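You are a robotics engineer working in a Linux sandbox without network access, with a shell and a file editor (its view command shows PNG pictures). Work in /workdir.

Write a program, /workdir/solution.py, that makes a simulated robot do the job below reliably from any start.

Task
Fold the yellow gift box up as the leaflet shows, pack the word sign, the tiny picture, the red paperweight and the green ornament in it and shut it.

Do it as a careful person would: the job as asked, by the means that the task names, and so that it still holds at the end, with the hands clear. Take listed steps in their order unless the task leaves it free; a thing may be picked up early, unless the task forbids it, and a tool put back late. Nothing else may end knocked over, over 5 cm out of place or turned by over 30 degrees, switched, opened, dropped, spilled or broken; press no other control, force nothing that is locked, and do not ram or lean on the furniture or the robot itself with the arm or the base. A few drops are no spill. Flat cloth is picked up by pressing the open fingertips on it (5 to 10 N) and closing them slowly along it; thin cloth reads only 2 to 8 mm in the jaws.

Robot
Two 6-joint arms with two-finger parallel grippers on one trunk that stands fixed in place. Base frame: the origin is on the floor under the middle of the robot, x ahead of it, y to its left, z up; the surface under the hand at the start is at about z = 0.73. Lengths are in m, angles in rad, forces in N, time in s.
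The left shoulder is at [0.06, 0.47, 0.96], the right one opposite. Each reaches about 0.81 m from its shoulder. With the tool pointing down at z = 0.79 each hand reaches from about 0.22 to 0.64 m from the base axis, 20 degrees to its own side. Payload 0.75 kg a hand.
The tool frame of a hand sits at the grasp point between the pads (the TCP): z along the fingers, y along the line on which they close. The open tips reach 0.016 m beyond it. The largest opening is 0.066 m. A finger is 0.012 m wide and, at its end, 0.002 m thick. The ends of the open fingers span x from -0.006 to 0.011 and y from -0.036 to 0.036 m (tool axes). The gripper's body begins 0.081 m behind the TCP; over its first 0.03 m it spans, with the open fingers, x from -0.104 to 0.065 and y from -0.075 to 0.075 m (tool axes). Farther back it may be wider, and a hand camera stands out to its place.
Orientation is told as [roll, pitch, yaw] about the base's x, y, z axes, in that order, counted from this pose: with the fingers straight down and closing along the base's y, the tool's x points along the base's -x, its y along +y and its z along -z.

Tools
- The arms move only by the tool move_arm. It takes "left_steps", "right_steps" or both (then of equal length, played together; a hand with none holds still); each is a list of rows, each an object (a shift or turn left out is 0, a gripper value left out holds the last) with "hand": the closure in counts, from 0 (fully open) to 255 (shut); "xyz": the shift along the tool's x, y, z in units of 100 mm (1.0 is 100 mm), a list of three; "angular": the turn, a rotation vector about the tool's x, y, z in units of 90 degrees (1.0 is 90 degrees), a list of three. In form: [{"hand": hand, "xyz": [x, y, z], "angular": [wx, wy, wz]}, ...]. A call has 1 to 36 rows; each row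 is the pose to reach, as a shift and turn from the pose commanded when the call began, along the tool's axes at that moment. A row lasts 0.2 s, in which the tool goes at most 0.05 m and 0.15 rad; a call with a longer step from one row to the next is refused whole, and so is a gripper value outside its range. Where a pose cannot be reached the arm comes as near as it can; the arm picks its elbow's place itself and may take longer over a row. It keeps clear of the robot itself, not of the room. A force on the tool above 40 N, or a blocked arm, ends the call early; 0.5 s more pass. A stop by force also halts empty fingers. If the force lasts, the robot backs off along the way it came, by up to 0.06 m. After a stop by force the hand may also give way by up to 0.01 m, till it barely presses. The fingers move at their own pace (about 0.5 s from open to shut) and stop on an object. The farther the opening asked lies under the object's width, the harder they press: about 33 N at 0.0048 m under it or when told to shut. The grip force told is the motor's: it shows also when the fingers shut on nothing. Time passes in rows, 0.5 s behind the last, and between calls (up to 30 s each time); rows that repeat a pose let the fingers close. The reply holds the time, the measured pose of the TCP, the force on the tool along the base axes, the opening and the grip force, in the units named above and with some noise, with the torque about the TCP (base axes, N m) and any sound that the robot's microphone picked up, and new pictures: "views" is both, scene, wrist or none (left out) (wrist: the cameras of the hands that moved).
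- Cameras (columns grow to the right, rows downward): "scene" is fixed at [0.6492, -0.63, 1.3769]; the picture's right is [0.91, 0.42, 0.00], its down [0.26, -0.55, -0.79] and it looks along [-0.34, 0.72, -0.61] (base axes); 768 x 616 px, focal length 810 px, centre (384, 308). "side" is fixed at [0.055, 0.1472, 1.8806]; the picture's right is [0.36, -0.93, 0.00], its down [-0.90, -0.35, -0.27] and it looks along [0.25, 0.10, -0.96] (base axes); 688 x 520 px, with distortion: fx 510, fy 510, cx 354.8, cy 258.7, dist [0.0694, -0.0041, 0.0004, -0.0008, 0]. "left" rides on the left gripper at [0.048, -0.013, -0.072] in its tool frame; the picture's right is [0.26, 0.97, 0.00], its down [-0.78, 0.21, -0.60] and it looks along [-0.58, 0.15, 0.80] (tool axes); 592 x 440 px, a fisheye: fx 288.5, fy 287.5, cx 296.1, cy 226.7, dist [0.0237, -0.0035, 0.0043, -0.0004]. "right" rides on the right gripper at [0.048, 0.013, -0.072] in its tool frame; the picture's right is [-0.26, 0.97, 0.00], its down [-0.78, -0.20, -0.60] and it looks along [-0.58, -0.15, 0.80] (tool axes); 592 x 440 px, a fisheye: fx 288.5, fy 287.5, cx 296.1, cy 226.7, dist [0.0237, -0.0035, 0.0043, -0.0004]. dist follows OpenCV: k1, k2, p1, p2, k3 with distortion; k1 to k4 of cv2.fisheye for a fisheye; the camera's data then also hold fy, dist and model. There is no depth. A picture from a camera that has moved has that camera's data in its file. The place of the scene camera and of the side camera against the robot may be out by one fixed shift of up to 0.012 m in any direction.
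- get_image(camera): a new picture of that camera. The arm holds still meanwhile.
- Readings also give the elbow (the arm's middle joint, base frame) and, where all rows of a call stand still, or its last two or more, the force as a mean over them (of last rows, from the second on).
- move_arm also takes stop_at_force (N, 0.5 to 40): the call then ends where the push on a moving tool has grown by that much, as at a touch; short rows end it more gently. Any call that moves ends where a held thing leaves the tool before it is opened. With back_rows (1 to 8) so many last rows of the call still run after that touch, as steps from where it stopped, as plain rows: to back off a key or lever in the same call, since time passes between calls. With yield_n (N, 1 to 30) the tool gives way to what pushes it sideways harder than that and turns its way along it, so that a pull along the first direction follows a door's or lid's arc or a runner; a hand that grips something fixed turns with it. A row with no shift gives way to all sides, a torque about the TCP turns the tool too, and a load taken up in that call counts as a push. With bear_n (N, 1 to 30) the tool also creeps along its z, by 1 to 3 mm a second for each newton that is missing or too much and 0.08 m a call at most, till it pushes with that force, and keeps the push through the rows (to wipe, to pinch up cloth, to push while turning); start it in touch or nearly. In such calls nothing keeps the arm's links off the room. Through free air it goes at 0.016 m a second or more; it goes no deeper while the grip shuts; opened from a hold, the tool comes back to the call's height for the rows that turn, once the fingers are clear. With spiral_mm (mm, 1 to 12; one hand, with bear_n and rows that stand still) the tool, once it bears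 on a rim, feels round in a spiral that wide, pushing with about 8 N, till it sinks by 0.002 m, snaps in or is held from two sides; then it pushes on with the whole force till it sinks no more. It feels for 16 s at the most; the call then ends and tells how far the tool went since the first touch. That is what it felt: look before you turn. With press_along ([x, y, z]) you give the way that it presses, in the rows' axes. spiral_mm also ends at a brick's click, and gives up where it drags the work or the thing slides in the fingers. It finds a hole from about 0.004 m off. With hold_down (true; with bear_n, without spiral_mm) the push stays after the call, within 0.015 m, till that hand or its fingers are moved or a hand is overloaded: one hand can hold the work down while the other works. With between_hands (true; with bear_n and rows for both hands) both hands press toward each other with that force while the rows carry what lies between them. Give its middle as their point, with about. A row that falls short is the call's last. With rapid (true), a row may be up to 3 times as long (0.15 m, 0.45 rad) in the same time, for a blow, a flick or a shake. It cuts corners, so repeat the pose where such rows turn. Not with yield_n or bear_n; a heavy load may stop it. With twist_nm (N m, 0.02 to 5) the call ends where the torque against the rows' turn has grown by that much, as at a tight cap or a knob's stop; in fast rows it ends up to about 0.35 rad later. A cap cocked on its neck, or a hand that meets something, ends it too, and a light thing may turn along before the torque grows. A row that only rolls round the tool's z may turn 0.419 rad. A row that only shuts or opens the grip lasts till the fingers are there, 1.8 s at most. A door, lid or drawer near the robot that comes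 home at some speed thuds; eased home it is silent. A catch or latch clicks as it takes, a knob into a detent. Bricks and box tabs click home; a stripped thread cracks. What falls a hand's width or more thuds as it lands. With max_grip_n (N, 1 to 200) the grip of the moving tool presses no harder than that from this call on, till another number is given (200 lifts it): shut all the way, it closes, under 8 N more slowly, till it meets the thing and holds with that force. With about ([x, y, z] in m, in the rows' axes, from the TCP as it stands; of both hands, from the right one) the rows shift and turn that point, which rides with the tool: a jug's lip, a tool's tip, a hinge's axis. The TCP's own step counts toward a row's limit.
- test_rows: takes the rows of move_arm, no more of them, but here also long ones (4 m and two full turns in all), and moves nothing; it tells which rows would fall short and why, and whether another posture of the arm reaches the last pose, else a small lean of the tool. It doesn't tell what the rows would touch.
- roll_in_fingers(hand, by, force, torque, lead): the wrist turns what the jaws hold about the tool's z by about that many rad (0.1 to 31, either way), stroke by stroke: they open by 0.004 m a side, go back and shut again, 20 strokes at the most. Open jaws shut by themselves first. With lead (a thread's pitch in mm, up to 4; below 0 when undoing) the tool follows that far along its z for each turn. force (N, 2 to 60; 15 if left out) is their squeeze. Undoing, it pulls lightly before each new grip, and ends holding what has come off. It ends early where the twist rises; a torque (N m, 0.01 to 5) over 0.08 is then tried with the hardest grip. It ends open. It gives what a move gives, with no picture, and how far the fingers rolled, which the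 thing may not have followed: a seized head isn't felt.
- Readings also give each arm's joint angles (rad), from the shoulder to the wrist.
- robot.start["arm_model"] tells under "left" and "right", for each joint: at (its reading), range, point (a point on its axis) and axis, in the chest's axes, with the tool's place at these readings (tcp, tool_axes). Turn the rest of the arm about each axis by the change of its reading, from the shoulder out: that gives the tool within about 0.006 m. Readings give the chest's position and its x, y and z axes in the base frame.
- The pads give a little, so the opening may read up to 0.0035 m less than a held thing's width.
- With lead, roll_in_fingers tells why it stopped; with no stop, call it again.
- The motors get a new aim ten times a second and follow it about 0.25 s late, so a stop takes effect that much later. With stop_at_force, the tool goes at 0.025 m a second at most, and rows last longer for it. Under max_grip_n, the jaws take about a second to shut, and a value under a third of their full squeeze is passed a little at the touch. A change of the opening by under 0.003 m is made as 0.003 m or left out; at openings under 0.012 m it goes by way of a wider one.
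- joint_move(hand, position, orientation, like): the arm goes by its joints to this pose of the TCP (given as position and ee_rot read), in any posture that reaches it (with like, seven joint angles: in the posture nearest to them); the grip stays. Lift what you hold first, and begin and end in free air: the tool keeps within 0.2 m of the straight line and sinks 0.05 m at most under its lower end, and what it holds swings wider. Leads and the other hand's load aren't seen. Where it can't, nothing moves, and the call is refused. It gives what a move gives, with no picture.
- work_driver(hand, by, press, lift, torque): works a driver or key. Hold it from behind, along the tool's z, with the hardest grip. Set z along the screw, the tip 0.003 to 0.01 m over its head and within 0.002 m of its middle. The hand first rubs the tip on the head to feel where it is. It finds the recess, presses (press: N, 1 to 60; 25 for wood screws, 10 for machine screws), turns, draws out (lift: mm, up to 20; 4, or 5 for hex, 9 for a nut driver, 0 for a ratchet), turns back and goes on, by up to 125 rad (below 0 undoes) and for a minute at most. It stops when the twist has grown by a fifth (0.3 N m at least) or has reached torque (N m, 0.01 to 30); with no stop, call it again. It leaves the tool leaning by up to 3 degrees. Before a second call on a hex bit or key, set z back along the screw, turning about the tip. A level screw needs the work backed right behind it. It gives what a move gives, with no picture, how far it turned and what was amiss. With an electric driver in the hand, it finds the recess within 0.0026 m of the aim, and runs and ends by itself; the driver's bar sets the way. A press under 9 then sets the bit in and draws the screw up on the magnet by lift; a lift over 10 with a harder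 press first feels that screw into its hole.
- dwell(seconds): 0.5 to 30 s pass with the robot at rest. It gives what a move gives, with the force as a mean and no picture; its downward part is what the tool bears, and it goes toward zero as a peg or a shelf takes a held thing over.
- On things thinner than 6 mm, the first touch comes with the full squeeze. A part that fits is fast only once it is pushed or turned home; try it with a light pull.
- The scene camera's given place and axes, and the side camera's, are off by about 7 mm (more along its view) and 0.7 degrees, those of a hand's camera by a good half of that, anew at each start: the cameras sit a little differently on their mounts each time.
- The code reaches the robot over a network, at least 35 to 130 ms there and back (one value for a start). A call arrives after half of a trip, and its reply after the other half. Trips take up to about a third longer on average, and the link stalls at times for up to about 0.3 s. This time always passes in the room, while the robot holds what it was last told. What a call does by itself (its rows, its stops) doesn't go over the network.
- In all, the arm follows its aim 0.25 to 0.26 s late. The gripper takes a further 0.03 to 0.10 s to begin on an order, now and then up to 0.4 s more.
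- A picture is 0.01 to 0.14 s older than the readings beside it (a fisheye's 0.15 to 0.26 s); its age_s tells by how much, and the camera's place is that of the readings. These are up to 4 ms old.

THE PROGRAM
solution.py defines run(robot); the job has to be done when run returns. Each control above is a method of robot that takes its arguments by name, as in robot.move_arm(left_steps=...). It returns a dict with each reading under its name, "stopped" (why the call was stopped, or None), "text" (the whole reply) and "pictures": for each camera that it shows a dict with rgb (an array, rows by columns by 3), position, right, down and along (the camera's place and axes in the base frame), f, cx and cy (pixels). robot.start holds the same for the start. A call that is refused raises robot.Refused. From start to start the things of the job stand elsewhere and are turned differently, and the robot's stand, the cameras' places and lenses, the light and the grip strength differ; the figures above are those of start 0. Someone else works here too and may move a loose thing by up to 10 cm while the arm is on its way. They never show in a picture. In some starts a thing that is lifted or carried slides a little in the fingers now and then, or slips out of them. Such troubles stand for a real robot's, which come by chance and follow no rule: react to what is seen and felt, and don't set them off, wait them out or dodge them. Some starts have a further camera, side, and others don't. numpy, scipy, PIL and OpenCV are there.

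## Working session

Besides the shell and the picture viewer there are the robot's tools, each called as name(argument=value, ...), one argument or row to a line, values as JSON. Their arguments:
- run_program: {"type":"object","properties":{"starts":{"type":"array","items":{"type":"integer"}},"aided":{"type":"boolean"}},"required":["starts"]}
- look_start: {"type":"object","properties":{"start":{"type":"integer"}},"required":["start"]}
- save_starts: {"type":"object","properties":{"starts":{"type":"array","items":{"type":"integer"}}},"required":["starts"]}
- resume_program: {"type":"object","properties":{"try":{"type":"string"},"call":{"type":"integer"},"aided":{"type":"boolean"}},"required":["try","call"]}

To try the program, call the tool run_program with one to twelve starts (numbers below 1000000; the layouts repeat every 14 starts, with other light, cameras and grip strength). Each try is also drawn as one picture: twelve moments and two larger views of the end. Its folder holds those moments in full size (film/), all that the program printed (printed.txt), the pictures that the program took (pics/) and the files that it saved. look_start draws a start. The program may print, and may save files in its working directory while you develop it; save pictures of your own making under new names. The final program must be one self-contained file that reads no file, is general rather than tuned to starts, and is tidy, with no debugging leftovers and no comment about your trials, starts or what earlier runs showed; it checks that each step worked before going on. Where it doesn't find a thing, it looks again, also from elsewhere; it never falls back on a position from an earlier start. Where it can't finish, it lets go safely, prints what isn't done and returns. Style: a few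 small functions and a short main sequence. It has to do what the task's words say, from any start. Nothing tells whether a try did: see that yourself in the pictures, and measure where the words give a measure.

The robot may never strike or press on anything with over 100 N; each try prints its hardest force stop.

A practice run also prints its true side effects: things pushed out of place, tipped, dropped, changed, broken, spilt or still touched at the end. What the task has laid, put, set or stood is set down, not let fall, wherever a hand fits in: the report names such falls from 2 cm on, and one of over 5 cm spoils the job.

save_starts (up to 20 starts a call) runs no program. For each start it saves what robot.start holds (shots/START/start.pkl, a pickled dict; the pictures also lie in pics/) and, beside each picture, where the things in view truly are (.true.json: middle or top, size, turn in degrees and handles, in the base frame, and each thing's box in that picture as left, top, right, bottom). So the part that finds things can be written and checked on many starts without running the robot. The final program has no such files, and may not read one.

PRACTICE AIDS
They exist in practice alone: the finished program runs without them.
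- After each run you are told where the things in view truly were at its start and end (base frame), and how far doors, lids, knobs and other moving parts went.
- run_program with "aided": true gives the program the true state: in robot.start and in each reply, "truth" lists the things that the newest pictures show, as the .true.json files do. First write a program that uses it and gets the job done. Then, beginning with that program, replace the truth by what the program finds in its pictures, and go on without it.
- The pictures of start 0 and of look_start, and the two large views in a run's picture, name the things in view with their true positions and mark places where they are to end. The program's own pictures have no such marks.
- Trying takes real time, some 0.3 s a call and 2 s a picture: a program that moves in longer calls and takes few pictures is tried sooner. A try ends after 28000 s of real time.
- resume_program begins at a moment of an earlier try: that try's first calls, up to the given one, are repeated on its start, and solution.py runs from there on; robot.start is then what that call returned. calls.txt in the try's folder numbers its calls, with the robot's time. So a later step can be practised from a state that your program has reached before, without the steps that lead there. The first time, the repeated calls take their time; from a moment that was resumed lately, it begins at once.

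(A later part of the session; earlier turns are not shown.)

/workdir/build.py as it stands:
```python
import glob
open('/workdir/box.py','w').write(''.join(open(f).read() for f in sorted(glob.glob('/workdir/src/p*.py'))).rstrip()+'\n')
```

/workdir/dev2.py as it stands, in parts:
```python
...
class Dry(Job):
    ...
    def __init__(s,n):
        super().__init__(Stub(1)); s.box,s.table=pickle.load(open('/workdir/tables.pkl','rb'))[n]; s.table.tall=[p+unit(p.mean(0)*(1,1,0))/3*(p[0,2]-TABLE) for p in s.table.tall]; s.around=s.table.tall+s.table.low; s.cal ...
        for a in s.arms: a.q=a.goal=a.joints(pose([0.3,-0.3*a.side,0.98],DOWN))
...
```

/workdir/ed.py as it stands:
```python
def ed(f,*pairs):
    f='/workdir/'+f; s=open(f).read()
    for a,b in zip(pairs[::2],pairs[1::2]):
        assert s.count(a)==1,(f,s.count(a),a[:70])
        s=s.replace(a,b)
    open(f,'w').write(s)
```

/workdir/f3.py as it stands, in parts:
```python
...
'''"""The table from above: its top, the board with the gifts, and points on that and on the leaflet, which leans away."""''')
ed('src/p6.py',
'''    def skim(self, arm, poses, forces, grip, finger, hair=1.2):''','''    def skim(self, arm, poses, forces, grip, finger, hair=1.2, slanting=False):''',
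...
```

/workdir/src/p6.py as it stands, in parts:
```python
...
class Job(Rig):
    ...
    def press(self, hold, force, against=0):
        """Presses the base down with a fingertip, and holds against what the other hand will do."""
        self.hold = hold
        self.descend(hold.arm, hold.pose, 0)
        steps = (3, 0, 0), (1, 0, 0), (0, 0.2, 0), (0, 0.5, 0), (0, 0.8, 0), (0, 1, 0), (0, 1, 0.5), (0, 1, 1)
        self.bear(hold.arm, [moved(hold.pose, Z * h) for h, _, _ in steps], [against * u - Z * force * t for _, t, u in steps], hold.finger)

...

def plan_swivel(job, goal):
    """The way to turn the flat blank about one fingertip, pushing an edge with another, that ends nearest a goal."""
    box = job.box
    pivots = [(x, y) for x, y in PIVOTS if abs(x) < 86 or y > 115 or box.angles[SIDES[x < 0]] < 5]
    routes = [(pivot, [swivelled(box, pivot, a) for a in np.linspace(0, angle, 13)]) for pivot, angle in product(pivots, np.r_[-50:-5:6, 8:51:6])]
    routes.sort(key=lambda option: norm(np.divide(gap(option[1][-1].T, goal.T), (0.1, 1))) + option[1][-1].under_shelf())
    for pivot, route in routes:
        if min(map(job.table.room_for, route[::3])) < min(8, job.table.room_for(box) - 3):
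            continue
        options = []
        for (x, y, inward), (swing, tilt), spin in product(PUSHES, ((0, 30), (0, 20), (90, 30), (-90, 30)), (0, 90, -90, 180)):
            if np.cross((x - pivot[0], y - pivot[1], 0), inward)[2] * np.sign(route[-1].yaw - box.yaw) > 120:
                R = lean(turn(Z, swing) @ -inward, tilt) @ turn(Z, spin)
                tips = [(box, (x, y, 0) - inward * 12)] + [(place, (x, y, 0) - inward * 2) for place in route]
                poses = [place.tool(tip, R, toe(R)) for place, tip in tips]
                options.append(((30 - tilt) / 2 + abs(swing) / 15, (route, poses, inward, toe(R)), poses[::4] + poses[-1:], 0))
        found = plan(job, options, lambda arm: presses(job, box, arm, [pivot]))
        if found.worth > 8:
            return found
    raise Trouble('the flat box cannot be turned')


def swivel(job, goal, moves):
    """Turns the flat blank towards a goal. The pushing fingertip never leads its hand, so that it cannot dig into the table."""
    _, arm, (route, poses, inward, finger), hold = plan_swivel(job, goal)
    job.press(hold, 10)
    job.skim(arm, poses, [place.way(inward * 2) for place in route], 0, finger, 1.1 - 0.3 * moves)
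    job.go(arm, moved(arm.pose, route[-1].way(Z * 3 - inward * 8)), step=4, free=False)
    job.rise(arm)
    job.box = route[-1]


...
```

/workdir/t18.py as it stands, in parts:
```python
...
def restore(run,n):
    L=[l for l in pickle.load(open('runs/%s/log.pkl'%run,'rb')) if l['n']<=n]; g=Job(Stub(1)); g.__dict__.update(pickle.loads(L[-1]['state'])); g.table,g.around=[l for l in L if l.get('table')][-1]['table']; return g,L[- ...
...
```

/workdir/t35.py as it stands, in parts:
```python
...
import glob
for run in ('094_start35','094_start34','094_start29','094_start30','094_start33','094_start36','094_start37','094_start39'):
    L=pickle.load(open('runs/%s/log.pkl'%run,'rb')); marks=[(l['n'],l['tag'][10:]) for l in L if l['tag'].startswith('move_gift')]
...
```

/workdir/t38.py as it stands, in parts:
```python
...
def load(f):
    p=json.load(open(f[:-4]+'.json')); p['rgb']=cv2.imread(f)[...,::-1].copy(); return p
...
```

```bash
cd /workdir && python3 - <<'EOF'
from ed import ed
ed('src/p6.py',"np.sign(route[-1].yaw - box.yaw) > 120:","np.sign(route[-1].yaw - box.yaw) > 150:","job.press(hold, 10)\n    job.skim","job.press(hold, 8)\n    job.skim")
import pickle
from t18 import *
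T=pickle.load(open('tables.pkl','rb'))
g,l=restore('094_start29',30); t=g.table; T[1]=(g.box,t); pickle.dump(T,open('tables.pkl','wb'))
EOF
python3 build.py; W=3 timeout 400 python3 t9.py "fold_sides(g)" "[13,1,9,10,11,7,3,4,6,0,2,5]" | sed -E 's/ +/ /g; s/plan_swivel/SW/g' | cut -c1-330
```

```text
13: 0.364 0.205 -74 27l; SW 18 left piv [ 60. -135.] to 0.384 0.174 -88 push [-122. 160. 17.]; SW 10 left piv [50. 45.] to 0.367 0.149 -62 push [ -94. -135. 17.]; 0.367 0.149 -62 23r; 0.367 0.149 -62 26l; carry ; 0.364 0.130 -60 21r; calls 227 near 26 t 48
1: SW 29 left piv [105. 0.] to 0.348 0.126 -79 push [-118. 160. 15.]; 0.348 0.126 -79 29l; 0.348 0.126 -79 29r; 0.348 0.126 -79 26l; 0.348 0.126 -79 24r; calls 181 near 32 t 26
9: SW 23 right piv [-105. 45.] to 0.358 0.146 -47 push [ 94. -141. 17.]; SW 29 left piv [ 0. -90.] to 0.371 0.129 -61 push [-122. 190. 17.]; 0.371 0.129 -61 28l; 0.371 0.129 -61 28r; 0.371 0.129 -61 26l; 0.371 0.129 -61 21r; calls 216 near 27 t 46
10: SW 26 right piv [ 50. 150.] to 0.360 0.128 -54 push [ 91. -138. 17.]; 0.360 0.128 -54 25l; 0.360 0.128 -54 26r; 0.360 0.128 -54 23l; 0.360 0.128 -54 21r; calls 179 near 29 t 19
11: 0.379 0.066 -59 23l; 0.379 0.066 -59 22r; 0.379 0.066 -59 25l; carry ; 0.364 0.130 -60 21r; calls 157 near 26 t 26
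7: 0.356 0.200 -56 25l; SW 12 left piv [ 0. -135.] to 0.375 0.157 -76 push [-122. 160. 17.]; 0.375 0.157 -76 26r; 0.375 0.157 -76 26l; 0.375 0.157 -76 21r; calls 180 near 25 t 20
3: SW 29 left piv [105. -45.] to 0.358 0.131 -68 push [-118. 190. 15.]; 0.358 0.131 -68 28l; 0.358 0.131 -68 29r; 0.358 0.131 -68 26l; 0.358 0.131 -68 21r; calls 179 near 28 t 22
4: SW 29 left piv [ 60. -135.] to 0.368 0.134 -59 push [-118. 190. 15.]; 0.368 0.134 -59 28l; 0.368 0.134 -59 28r; 0.368 0.134 -59 26l; 0.368 0.134 -59 22r; calls 181 near 27 t 15
6: SW 27 left piv [ 0. -45.] to 0.369 0.153 -59 push [-118. 190. 15.]; 0.369 0.153 -59 28l; SW 12 left piv [ -60. -135.] to 0.371 0.133 -67 push [-122. 190. 17.]; 0.371 0.133 -67 21r; 0.371 0.133 -67 26l; 0.371 0.133 -67 18r; calls 215 near 30 t 22
0: SW 28 left piv [ 50. -45.] to 0.366 0.131 -55 push [-118. 190. 15.]; 0.366 0.131 -55 26l; 0.366 0.131 -55 27r; 0.366 0.131 -55 25l; 0.366 0.131 -55 20r; calls 180 near 25 t 17
2: SW 29 left piv [105. -45.] to 0.357 0.118 -61 push [-118. 190. 15.]; 0.357 0.118 -61 28l; 0.357 0.118 -61 29r; 0.357 0.118 -61 26r; 0.357 0.118 -61 25l; calls 180 near 31 t 16
5: SW 18 right piv [-105. -90.] to 0.357 0.013 -69 push [124. 157. 17.]; 0.357 0.013 -69 29l; 0.357 0.013 -69 29r; 0.357 0.013 -69 26r; 0.357 0.013 -69 25l; calls 180 near 27 t 23
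```

```bash
cd /workdir && ls && cmp solution.py box_095.py && echo same && diff box.py box_095.py; wc solution.py; ls /tmp/bash_jobs.* | tail -3; free -m; nproc
```

```text
__pycache__
booktest.py
box.py
box_092.py
box_094.py
box_095.py
build.py
calls.py
core.py
dev.py
dev2.py
dry.py
dry1.txt
ed.py
exp1.py
exp2.py
exp3.py
f1.py
f2.py
f3.py
f4.py
f5.py
full_dev.py
geo.py
item.py
lay.py
lg.py
lib.py
lifttest.py
mont.py
off.py
old
ops.py
ov.py
ov2.py
p7_092.bak
pack.py
pics
plot.py
rig.py
runs
scan.py
scan2.py
see.py
shots
sol_tuck.py
solution.py
src
start0
t10.py
t11.py
t12.py
t13.py
t14.py
t15.py
t16.py
t17.py
t17b.py
t18.py
t19.py
t20.py
t21.py
t22.py
t23.py
t24.py
t25.py
t26.py
t27.py
t28.py
t29.py
t30.py
t30_a.pkl
t30_b.pkl
t31.py
t32.py
t33.py
t34.py
t35.py
t36.py
t37.py
t38.py
t39.py
t40.py
t5.py
t6.py
t7.py
t8.py
t9.py
tables.pkl
tr.sh
track.py
same
1159c1159
<             if np.cross((x - pivot[0], y - pivot[1], 0), inward)[2] * np.sign(route[-1].yaw - box.yaw) > 150:
---
>             if np.cross((x - pivot[0], y - pivot[1], 0), inward)[2] * np.sign(route[-1].yaw - box.yaw) > 120:
1173c1173
<     job.press(hold, 8)
---
>     job.press(hold, 10)
 1862 12681 93055 solution.py
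cce8ca33dfb3
               total        used        free      shared  buff/cache   available
Mem:            3984         381        3420          13         428        3602
Swap:              0           0           0
2
```

run_program(
  starts=[114,117,120,121],
  aided=false,
)

```text
start 114: the program ran to its end; ended at 2432 s after 765 calls; force stops 0; side effects: none; picture: runs/096_start114/film.png
truly, at the start (base frame, m): yellow gift box middle [0.311, 0.103, 0.731], turned -35.0 degrees; word sign middle [0.566, -0.016, 0.75], turned -58.0 degrees; yellow gift box inside top [0.312, 0.104, 0.733], turned -35.0 degrees; tiny picture middle [0.607, -0.11, 0.748], turned -72.0 degrees; red paperweight middle [0.474, -0.056, 0.751], turned -50.0 degrees; green ornament middle [0.516, -0.141, 0.75], turned -84.0 degrees; yellow gift box back wall middle [0.363, 0.177, 0.731], turned to -0.0 degrees (shut 90.0, open 0.0); yellow gift box left back ear middle [0.277, 0.237, 0.731], turned to 0.0 degrees (shut 90.0, open 0.0); yellow gift box left side middle [0.225, 0.164, 0.731], turned to 0.0 degrees (shut 90.0, open 0.0); yellow gift box lid middle [0.412, 0.246, 0.731], turned to 0.0 degrees (shut 90.0, open 0.0); yellow gift box right back ear middle [0.448, 0.116, 0.731], turned to 0.0 degrees (shut 90.0, open 0.0); yellow gift box right side middle [0.397, 0.042, 0.731], turned to 0.0 degrees (shut 90.0, open 0.0); yellow gift box front wall middle [0.259, 0.029, 0.731], turned to -0.0 degrees (shut 90.0, open 0.0); yellow gift box right front ear middle [0.344, -0.032, 0.731], turned to 0.0 degrees (shut 90.0, open 0.0); yellow gift box left lid wing middle [0.335, 0.303, 0.731], turned to 0.0 degrees (shut 90.0, open 0.0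); yellow gift box left front ear middle [0.173, 0.089, 0.731], turned to 0.0 degrees (shut 90.0, open 0.0)
truly, at the end (base frame, m): yellow gift box middle [0.317, 0.081, 0.731], turned -42.0 degrees; word sign middle [0.51, -0.057, 0.75], turned -63.0 degrees; yellow gift box inside top [0.318, 0.082, 0.733], turned -42.0 degrees; tiny picture middle [0.607, -0.11, 0.748], turned -72.0 degrees; red paperweight middle [0.472, -0.057, 0.751], turned -53.0 degrees; green ornament middle [0.516, -0.141, 0.75], turned -84.0 degrees; yellow gift box left lid wing middle [0.373, 0.265, 0.762], turned to 91.8 degrees (shut 90.0, open 0.0); yellow gift box left back ear middle [0.315, 0.175, 0.751], turned to 86.5 degrees (shut 90.0, open 0.0); yellow gift box lid flap middle [0.479, 0.263, 0.774], turned to 59.5 degrees (shut 90.0, open 0.0); yellow gift box lid middle [0.433, 0.211, 0.747], turned to 5.5 degrees (shut 90.0, open 0.0); yellow gift box left side middle [0.253, 0.138, 0.751], turned to 88.7 degrees (shut 90.0, open 0.0); yellow gift box back wall middle [0.377, 0.149, 0.733], turned to 5.2 degrees (shut 90.0, open 0.0); yellow gift box right lid wing middle [0.493, 0.157, 0.762], turned to 91.1 degrees (shut 90.0, open 0.0); yellow gift box right back ear middle [0.41, 0.09, 0.751], turned to 88.2 degrees (shut 90.0, open 0.0); yellow gift box left front ear middle [0.226, 0.072, 0.751], turned to 89.5 degrees (shut 90.0, open 0.0); yellow gift box wall top middle [0.272, 0.031, 0.771], turned to 83.5 degrees (shut 90.0, open 0.0)
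truly, parts that move: yellow gift box back wall turns from 90 (shut) to 0 (open) degrees: -0 at the start, -0.4 to 47 on the way, 5.2 at the end; yellow gift box left back ear turns from 90 (shut) to 0 (open) degrees: 0 at the start, -69.7 to 146.6 on the way, 86.5 at the end; yellow gift box left side turns from 90 (shut) to 0 (open) degrees: 0 at the start, -0.1 to 157.7 on the way, 88.7 at the end; yellow gift box lid turns from 90 (shut) to 0 (open) degrees: 0 at the start, -0.2 to 27 on the way, 5.5 at the end; yellow gift box right back ear turns from 90 (shut) to 0 (open) degrees: 0 at the start, -33.9 to 148.7 on the way, 88.2 at the end; yellow gift box right side turns from 90 (shut) to 0 (open) degrees: 0 at the start, -0.1 to 147.7 on the way, 88.7 at the end; yellow gift box front wall turns from 90 (shut) to 0 (open) degrees: -0 at the start, -0 to 91.7 on the way, 89.2 at the end; yellow gift box right front ear turns from 90 (shut) to 0 (open) degrees: 0 at the start, -33.9 to 149.7 on the way, 89.5 at the end
Not done: pack, shut (the word sign is not to be seen).

start 117: the program ran to its end; ended at 3062 s after 1027 calls; force stops 0; side effects: none; picture: runs/096_start117/film.png
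truly, at the start (base frame, m): yellow gift box middle [0.329, -0.023, 0.731], turned -89.0 degrees; word sign middle [0.449, -0.223, 0.75], turned -79.0 degrees; yellow gift box inside top [0.331, -0.023, 0.733], turned -89.0 degrees; tiny picture middle [0.452, -0.325, 0.748], turned -93.0 degrees; red paperweight middle [0.349, -0.226, 0.751], turned -71.0 degrees; green ornament middle [0.357, -0.321, 0.75], turned -105.0 degrees; yellow gift box front wall middle [0.239, -0.026, 0.731], turned to -0.0 degrees (shut 90.0, open 0.0); yellow gift box wall top middle [0.216, -0.026, 0.731], turned to -0.0 degrees (shut 90.0, open 0.0); yellow gift box inner wall middle [0.193, -0.027, 0.731], turned to -0.0 degrees (shut 90.0, open 0.0); yellow gift box right side middle [0.332, -0.128, 0.731], turned to 0.0 degrees (shut 90.0, open 0.0); yellow gift box right front ear middle [0.24, -0.13, 0.731], turned to 0.0 degrees (shut 90.0, open 0.0); yellow gift box left side middle [0.326, 0.082, 0.731], turned to 0.0 degrees (shut 90.0, open 0.0); yellow gift box left front ear middle [0.235, 0.079, 0.731], turned to 0.0 degrees (shut 90.0, open 0.0); yellow gift box back wall middle [0.419, -0.021, 0.731], turned to -0.0 degrees (shut 90.0, open 0.0); yellow gift box right back ear middle [0.421, -0.126, 0.731], turned to 0.0 degrees (shut 90.0, open 0.0); yellow gift box left back ear middle [0.416, 0.084, 0.731], turned to 0.0 degrees (shut 90.0, open 0.0)
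truly, at the end (base frame, m): yellow gift box middle [0.31, 0.074, 0.731], turned -40.0 degrees; word sign middle [0.281, 0.069, 0.744], turned 138.0 degrees; yellow gift box inside top [0.311, 0.075, 0.733], turned -40.0 degrees; tiny picture middle [0.304, 0.112, 0.742], turned -132.0 degrees; red paperweight middle [0.334, 0.024, 0.745], turned 48.0 degrees; green ornament middle [0.361, 0.076, 0.744], turned 131.0 degrees; gift board middle [0.402, -0.267, 0.734], turned -85.0 degrees; yellow gift box left back ear middle [0.305, 0.166, 0.751], turned to 89.3 degrees (shut 90.0, open 0.0); yellow gift box left lid wing middle [0.253, 0.128, 0.753], turned to 98.0 degrees (shut 90.0, open 0.0); yellow gift box back wall middle [0.356, 0.129, 0.751], turned to 87.0 degrees (shut 90.0, open 0.0); yellow gift box left side middle [0.244, 0.128, 0.751], turned to 89.7 degrees (shut 90.0, open 0.0); yellow gift box lid middle [0.315, 0.079, 0.767], turned to 95.8 degrees (shut 90.0, open 0.0); yellow gift box right back ear middle [0.402, 0.085, 0.751], turned to 89.3 degrees (shut 90.0, open 0.0); yellow gift box left front ear middle [0.22, 0.061, 0.751], turned to 89.5 degrees (shut 90.0, open 0.0); yellow gift box wall top middle [0.267, 0.022, 0.771], turned to 78.8 degrees (shut 90.0, open 0.0); yellow gift box lid flap middle [0.273, 0.028, 0.749], turned to 83.6 degrees (shut 90.0, open 0.0)
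truly, parts that move: yellow gift box front wall turns from 90 (shut) to 0 (open) degrees: -0 at the start, -0 to 91.7 on the way, 89.4 at the end; yellow gift box wall top turns from 90 (shut) to 0 (open) degrees: -0 at the start, -0 to 91.8 on the way, 78.8 at the end; yellow gift box inner wall turns from 90 (shut) to 0 (open) degrees: -0 at the start, -0 to 110.4 on the way, 100 at the end; yellow gift box right side turns from 90 (shut) to 0 (open) degrees: 0 at the start, -0.1 to 159.1 on the way, 90.1 at the end; yellow gift box right front ear turns from 90 (shut) to 0 (open) degrees: 0 at the start, -74.1 to 154.5 on the way, 89.5 at the end; yellow gift box left side turns from 90 (shut) to 0 (open) degrees: 0 at the start, -0.1 to 159 on the way, 89.7 at the end; yellow gift box left front ear turns from 90 (shut) to 0 (open) degrees: 0 at the start, -73.9 to 159.3 on the way, 89.5 at the end; yellow gift box back wall turns from 90 (shut) to 0 (open) degrees: -0 at the start, -0.4 to 90.7 on the way, 87 at the end
lid: the box is not where it was

start 120: the program ran to its end; ended at 2727 s after 894 calls; force stops 0; side effects: none; picture: runs/096_start120/film.png
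truly, at the start (base frame, m): yellow gift box middle [0.382, 0.159, 0.731], turned -84.0 degrees; word sign middle [0.541, -0.049, 0.75], turned -53.0 degrees; yellow gift box inside top [0.384, 0.159, 0.733], turned -84.0 degrees; tiny picture middle [0.589, -0.14, 0.748], turned -67.0 degrees; red paperweight middle [0.453, -0.096, 0.751], turned -45.0 degrees; green ornament middle [0.501, -0.178, 0.75], turned -79.0 degrees; yellow gift box left side middle [0.371, 0.264, 0.731], turned to 0.0 degrees (shut 90.0, open 0.0); yellow gift box front wall middle [0.292, 0.15, 0.731], turned to -0.0 degrees (shut 90.0, open 0.0); yellow gift box back wall middle [0.472, 0.169, 0.731], turned to -0.0 degrees (shut 90.0, open 0.0); yellow gift box left front ear middle [0.28, 0.254, 0.731], turned to 0.0 degrees (shut 90.0, open 0.0); yellow gift box wall top middle [0.27, 0.147, 0.731], turned to -0.0 degrees (shut 90.0, open 0.0); yellow gift box left back ear middle [0.46, 0.273, 0.731], turned to 0.0 degrees (shut 90.0, open 0.0); yellow gift box inner wall middle [0.247, 0.145, 0.731], turned to 0.0 degrees (shut 90.0, open 0.0); yellow gift box right side middle [0.393, 0.055, 0.731], turned to 0.0 degrees (shut 90.0, open 0.0); yellow gift box right front ear middle [0.302, 0.045, 0.731], turned to 0.0 degrees (shut 90.0, open 0.0); yellow gift box right back ear middle [0.482, 0.065, 0.731], turned to 0.0 degrees (shut 90.0, open 0.0)
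truly, at the end (base frame, m): yellow gift box middle [0.315, 0.071, 0.731], turned -42.0 degrees; word sign middle [0.282, 0.063, 0.744], turned 139.0 degrees; yellow gift box inside top [0.316, 0.072, 0.733], turned -42.0 degrees; tiny picture middle [0.309, 0.107, 0.742], turned -43.0 degrees; red paperweight middle [0.336, 0.024, 0.745], turned -133.0 degrees; green ornament middle [0.365, 0.067, 0.744], turned 172.0 degrees; yellow gift box left back ear middle [0.313, 0.163, 0.751], turned to 89.4 degrees (shut 90.0, open 0.0); yellow gift box left lid wing middle [0.259, 0.128, 0.753], turned to 94.9 degrees (shut 90.0, open 0.0); yellow gift box left side middle [0.251, 0.128, 0.751], turned to 89.6 degrees (shut 90.0, open 0.0); yellow gift box back wall middle [0.363, 0.124, 0.751], turned to 87.1 degrees (shut 90.0, open 0.0); yellow gift box lid middle [0.319, 0.076, 0.767], turned to 95.8 degrees (shut 90.0, open 0.0); yellow gift box right back ear middle [0.407, 0.079, 0.75], turned to 89.4 degrees (shut 90.0, open 0.0); yellow gift box left front ear middle [0.224, 0.062, 0.751], turned to 89.5 degrees (shut 90.0, open 0.0); yellow gift box wall top middle [0.269, 0.021, 0.771], turned to 84.8 degrees (shut 90.0, open 0.0); yellow gift box lid flap middle [0.275, 0.027, 0.749], turned to 83.6 degrees (shut 90.0, open 0.0); yellow gift box inner wall middle [0.272, 0.024, 0.752], turned to 94.1 degrees (shut 90.0, open 0.0)
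truly, parts that move: yellow gift box left side turns from 90 (shut) to 0 (open) degrees: 0 at the start, -0.1 to 156.7 on the way, 89.6 at the end; yellow gift box front wall turns from 90 (shut) to 0 (open) degrees: -0 at the start, -0 to 91.4 on the way, 89.2 at the end; yellow gift box back wall turns from 90 (shut) to 0 (open) degrees: -0 at the start, -0.4 to 90.7 on the way, 87.1 at the end; yellow gift box left front ear turns from 90 (shut) to 0 (open) degrees: 0 at the start, -66.6 to 157.5 on the way, 89.5 at the end; yellow gift box wall top turns from 90 (shut) to 0 (open) degrees: -0 at the start, -0 to 96.7 on the way, 84.8 at the end; yellow gift box left back ear turns from 90 (shut) to 0 (open) degrees: 0 at the start, -66.5 to 146.1 on the way, 89.4 at the end; yellow gift box inner wall turns from 90 (shut) to 0 (open) degrees: 0 at the start, 0 to 110 on the way, 94.1 at the end; yellow gift box right side turns from 90 (shut) to 0 (open) degrees: 0 at the start, -0.1 to 159 on the way, 91.3 at the end

start 121: the program ran to its end; ended at 3622 s after 1299 calls; force stops 0; side effects: none; picture: runs/096_start121/film.png
truly, at the start (base frame, m): yellow gift box middle [0.392, 0.175, 0.731], turned -21.0 degrees; word sign middle [0.552, -0.026, 0.75], turned -42.0 degrees; yellow gift box inside top [0.393, 0.176, 0.733], turned -21.0 degrees; tiny picture middle [0.616, -0.106, 0.748], turned -56.0 degrees; red paperweight middle [0.474, -0.089, 0.751], turned -34.0 degrees; green ornament middle [0.537, -0.16, 0.75], turned -68.0 degrees; yellow gift box inner wall middle [0.344, 0.048, 0.731], turned to 0.0 degrees (shut 90.0, open 0.0); yellow gift box front wall middle [0.36, 0.09, 0.731], turned to -0.0 degrees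 (shut 90.0, open 0.0); yellow gift box wall top middle [0.352, 0.069, 0.731], turned to -0.0 degrees (shut 90.0, open 0.0); yellow gift box left front ear middle [0.262, 0.126, 0.731], turned to 0.0 degrees (shut 90.0, open 0.0); yellow gift box left side middle [0.294, 0.212, 0.731], turned to 0.0 degrees (shut 90.0, open 0.0); yellow gift box right front ear middle [0.458, 0.052, 0.731], turned to 0.0 degrees (shut 90.0, open 0.0); gift board middle [0.541, -0.089, 0.734], turned -48.0 degrees; yellow gift box right side middle [0.491, 0.137, 0.731], turned to 0.0 degrees (shut 90.0, open 0.0); yellow gift box back wall middle [0.424, 0.259, 0.731], turned to -0.0 degrees (shut 90.0, open 0.0); yellow gift box left back ear middle [0.326, 0.295, 0.731], turned to 0.0 degrees (shut 90.0, open 0.0)
truly, at the end (base frame, m): yellow gift box middle [0.306, 0.072, 0.731], turned -42.0 degrees; word sign middle [0.278, 0.071, 0.744], turned 136.0 degrees; yellow gift box inside top [0.307, 0.074, 0.733], turned -42.0 degrees; tiny picture middle [0.304, 0.113, 0.742], turned -43.0 degrees; red paperweight middle [0.325, 0.03, 0.745], turned -132.0 degrees; green ornament middle [0.351, 0.071, 0.744], turned 43.0 degrees; yellow gift box left back ear middle [0.304, 0.165, 0.751], turned to 89.4 degrees (shut 90.0, open 0.0); yellow gift box left lid wing middle [0.25, 0.13, 0.753], turned to 95.9 degrees (shut 90.0, open 0.0); yellow gift box left side middle [0.242, 0.13, 0.751], turned to 89.7 degrees (shut 90.0, open 0.0); yellow gift box back wall middle [0.354, 0.125, 0.751], turned to 87.0 degrees (shut 90.0, open 0.0); yellow gift box lid middle [0.31, 0.077, 0.767], turned to 95.9 degrees (shut 90.0, open 0.0); yellow gift box left front ear middle [0.215,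 0.064, 0.751], turned to 89.5 degrees (shut 90.0, open 0.0); yellow gift box right back ear middle [0.398, 0.08, 0.751], turned to 89.3 degrees (shut 90.0, open 0.0); yellow gift box wall top middle [0.26, 0.022, 0.771], turned to 82.3 degrees (shut 90.0, open 0.0); yellow gift box lid flap middle [0.266, 0.028, 0.749], turned to 83.6 degrees (shut 90.0, open 0.0); yellow gift box inner wall middle [0.263, 0.025, 0.752], turned to 96.5 degrees (shut 90.0, open 0.0)
truly, parts that move: yellow gift box inner wall turns from 90 (shut) to 0 (open) degrees: 0 at the start, 0 to 111.1 on the way, 96.5 at the end; yellow gift box front wall turns from 90 (shut) to 0 (open) degrees: -0 at the start, -0.4 to 91.7 on the way, 89.3 at the end; yellow gift box wall top turns from 90 (shut) to 0 (open) degrees: -0 at the start, -0.1 to 89.2 on the way, 82.3 at the end; yellow gift box left front ear turns from 90 (shut) to 0 (open) degrees: 0 at the start, -66.3 to 159.1 on the way, 89.5 at the end; yellow gift box left side turns from 90 (shut) to 0 (open) degrees: 0 at the start, -0.1 to 156.6 on the way, 89.7 at the end; yellow gift box right front ear turns from 90 (shut) to 0 (open) degrees: 0 at the start, -70.7 to 156.5 on the way, 89.5 at the end; yellow gift box right side turns from 90 (shut) to 0 (open) degrees: 0 at the start, 0 to 158 on the way, 89.7 at the end; yellow gift box back wall turns from 90 (shut) to 0 (open) degrees: -0 at the start, -0.7 to 90.7 on the way, 87 at the end
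```

```bash
cd /workdir && cat runs/096_start114/printed.txt && ls runs/096_start114 && ls runs/096_start114/pics | tail -30 && tail -30 runs/096_start114/calls.txt | cut -c1-200; cat src/p5.py
```

```text
Not done: pack, shut (the word sign is not to be seen).
calls.txt
film
film.png
pics
printed.txt
solution.py
795_right.json
795_right.png
797_right.json
797_right.png
799_right.json
799_right.png
801_right.json
801_right.png
803_right.json
803_right.png
805_right.json
805_right.png
815_left.json
815_left.png
818_right.json
818_right.png
821_right.json
821_right.png
823_right.json
823_right.png
825_right.json
825_right.png
827_right.json
827_right.png
829_right.json
829_right.png
831_right.json
831_right.png
834_right.json
834_right.png
736 2343.1 s get_image
737 2348.2 s move_arm
738 2350.2 s move_arm
739 2351.8 s move_arm
740 2354.3 s move_arm
741 2357.5 s move_arm
742 2359.1 s move_arm
743 2361.4 s move_arm
744 2365.3 s move_arm
745 2369.6 s move_arm
746 2369.7 s get_image
747 2373.8 s move_arm
748 2380.3 s move_arm
749 2380.4 s get_image
750 2386.6 s move_arm
751 2396.6 s move_arm
752 2396.7 s get_image
753 2400.0 s move_arm
754 2400.2 s get_image
755 2403.8 s move_arm
756 2404.0 s get_image
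757 2408.7 s move_arm
758 2408.8 s get_image
759 2415.5 s move_arm
760 2415.6 s get_image
761 2419.9 s move_arm
762 2420.0 s get_image
763 2425.8 s move_arm
764 2425.9 s get_image
765 2432.4 s move_arm
# ---------------------------------------------------------------- seeing the gifts

Gift = namedtuple('Gift', 'length width height symmetry slot parts')
TONES = dict(red=(0.77, -0.09, -0.98), green=(-0.44, -0.37, -0.39), blue=(-0.18, 0.26, -0.59), white=(0.05, -0.08, -0.15),
             brown=(0.21, -0.15, -0.97), black=(-0.1, -0.13, -0.88), tan=(0.22, -0.33, -0.44), shade=(0.22, -0.31, -0.81),
             pink=(0.5, -0.06, -0.4))
BOARD = 9.0


def lump(colour, x, y, foot, top, low, high, corners=4):
    """A part of a gift: its colour and its corners, from its half sizes at the foot and at the top."""
    angles = np.arange(0.5, corners) * 360 / corners
    ring = np.c_[cos(angles), sin(angles)] / cos(180 / corners)
    return colour, np.vstack([np.insert(ring * size + (x, y), 2, z, 1) for size, z in ((foot, low), (top, high))])


GIFTS = {
    'word sign': Gift(84, 26, 22, 180, (-21, -26), [lump('brown', 0, 0, (42, 13), (42, 13), 0, 12)]
                      + [lump('white', x, 0, 9, 6.5, 12, 22) for x in (-28.5, -9.5, 9.5, 28.5)]),
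    'tiny picture': Gift(52, 52, 19, 180, (-30, 26), [lump('tan', 0, 0, 26, 26, 0, 19), lump('shade', 0, 0, 21, 21, 18, 19)]
                         + [lump('white' if x == y else 'blue', x, y, 8, 6.5, 10, 16) for x, y in product((-9.5, 9.5), repeat=2)]),
    'red paperweight': Gift(36, 36, 24, 90, (45, -20), [lump('red', 0, 0, 18, 13.5, 0, 24), lump('pink', 0, 0, 13.5, 13.5, 23, 24)]),
    'green ornament': Gift(46, 46, 22, 15, (36, 30), [lump('green', 0, 0, 23, 23, 0, 12, 24), lump('black', 0, 0, 9, 6.5, 12, 22)])}


class Place(Frame):
    """Where a gift stands, how high (mm) its foot is, and how well a picture bore that out, from 0 to 1."""

    def __init__(self, x, y, yaw=0, floor=BOARD, score=0):
        super().__init__(x, y, yaw)
        self.floor, self.score = floor, score

    def solid(self, gift):
        """Points on the edges and faces of the gift."""
        return self.point(np.vstack([np.linspace(a, b, 12) for _, corners in gift.parts for a, b in product(corners[::1 + len(corners) // 24], repeat=2)])
                          + Z * self.floor)


def stencil(gift, yaw, eye, cell, half):
    """The gift as it is seen from the eye (mm from its foot): 1 around it, and from 2 on its colours."""
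    colours, labels = list(dict(gift.parts)), np.zeros((2 * half + 1,) * 2, np.uint8)
    for colour, corners in gift.parts:
        corners = corners @ turn(Z, yaw).T
        corners = eye + (corners - eye) * (15 - eye[2]) / (corners[:, 2:] - eye[2])
        labels[painted(labels.shape, [convex(corners[:, :2] / cell + half)]) > 0] = 2 + colours.index(colour)
    return labels + ((cv2.distanceTransform(np.uint8(labels == 0), cv2.DIST_L2, 3) * cell <= 6) & (labels == 0))


def match(view, gift, near, reach, cell, yaws):
    """The place within reach (mm) of another where the gift best explains the view, and the tone around it."""
    frame, half, weights = Frame(near.x, near.y, 0), int(64 / cell), (1, 1, 0.25)
    steps = np.arange(-half - int(reach / cell), half + int(reach / cell) + 1) * cell
    grid = frame.point(np.stack(np.broadcast_arrays(steps, steps[:, None], near.floor + 15), -1))
    uv = view.project(grid)
    shown = sample(view.clear, uv) > 0.5
    tones = sample(view.tones, uv) * shown[..., None]
    image, best = np.float32(np.dstack([tones, tones ** 2 @ weights, shown])), (Place(near.x, near.y), np.zeros(3))
    expected = np.array([TONES[colour] for colour in dict(gift.parts)])[:, None, None]
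    for yaw in yaws:
        labels = stencil(gift, yaw, frame.local(view.camera()[:3, 3]) - Z * near.floor, cell, half)
        sums = np.array([cv2.filter2D(image, -1, np.float32(labels == k))[half:-half, half:-half] for k in range(1, len(expected) + 2)])
        counts, whole = sums[..., 4] + 1, sums.sum(0)
        means, size = sums[..., :3] / counts[..., None], counts.sum(0)
        plain = whole[..., :3] ** 2 @ weights / size
        explained = ((means ** 2 @ weights * counts).sum(0) - plain) / (whole[..., 3] - plain + 0.02 * size)
        off = np.min([(((means[1:] - expected * depth) / (0.45, 0.45, 1.2)) ** 2).sum(-1).mean(0) for depth in (1, 0.6)], 0)
        score = explained * np.exp(-off / 2) * np.minimum(1, size / np.count_nonzero(labels) / 0.8)
        at = np.unravel_index(score.argmax(), score.shape)
        if score[at] > best[0].score:
            best = Place(*grid[half:, half:][at][:2], yaw, near.floor, score[at]), means[0][at]
    return best


def spot_gift(view, gift, near, reach):
    """Finds a gift within reach (mm) of a place. The tone around it tells whether it stands on card, wood or the board."""
    place, (_, blue, light) = match(view, gift, near, reach, 2, range(0, gift.symmetry, 15))
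    place.floor = CARD if blue < -0.42 else 0 if light > -0.35 else BOARD
    for reach, cell, step in ((12, 1, 4), (4, 0.5, 1.5)):
        place = match(view, gift, place, reach, cell, place.yaw + step * np.arange(-2, 3))[0]
    return place
```

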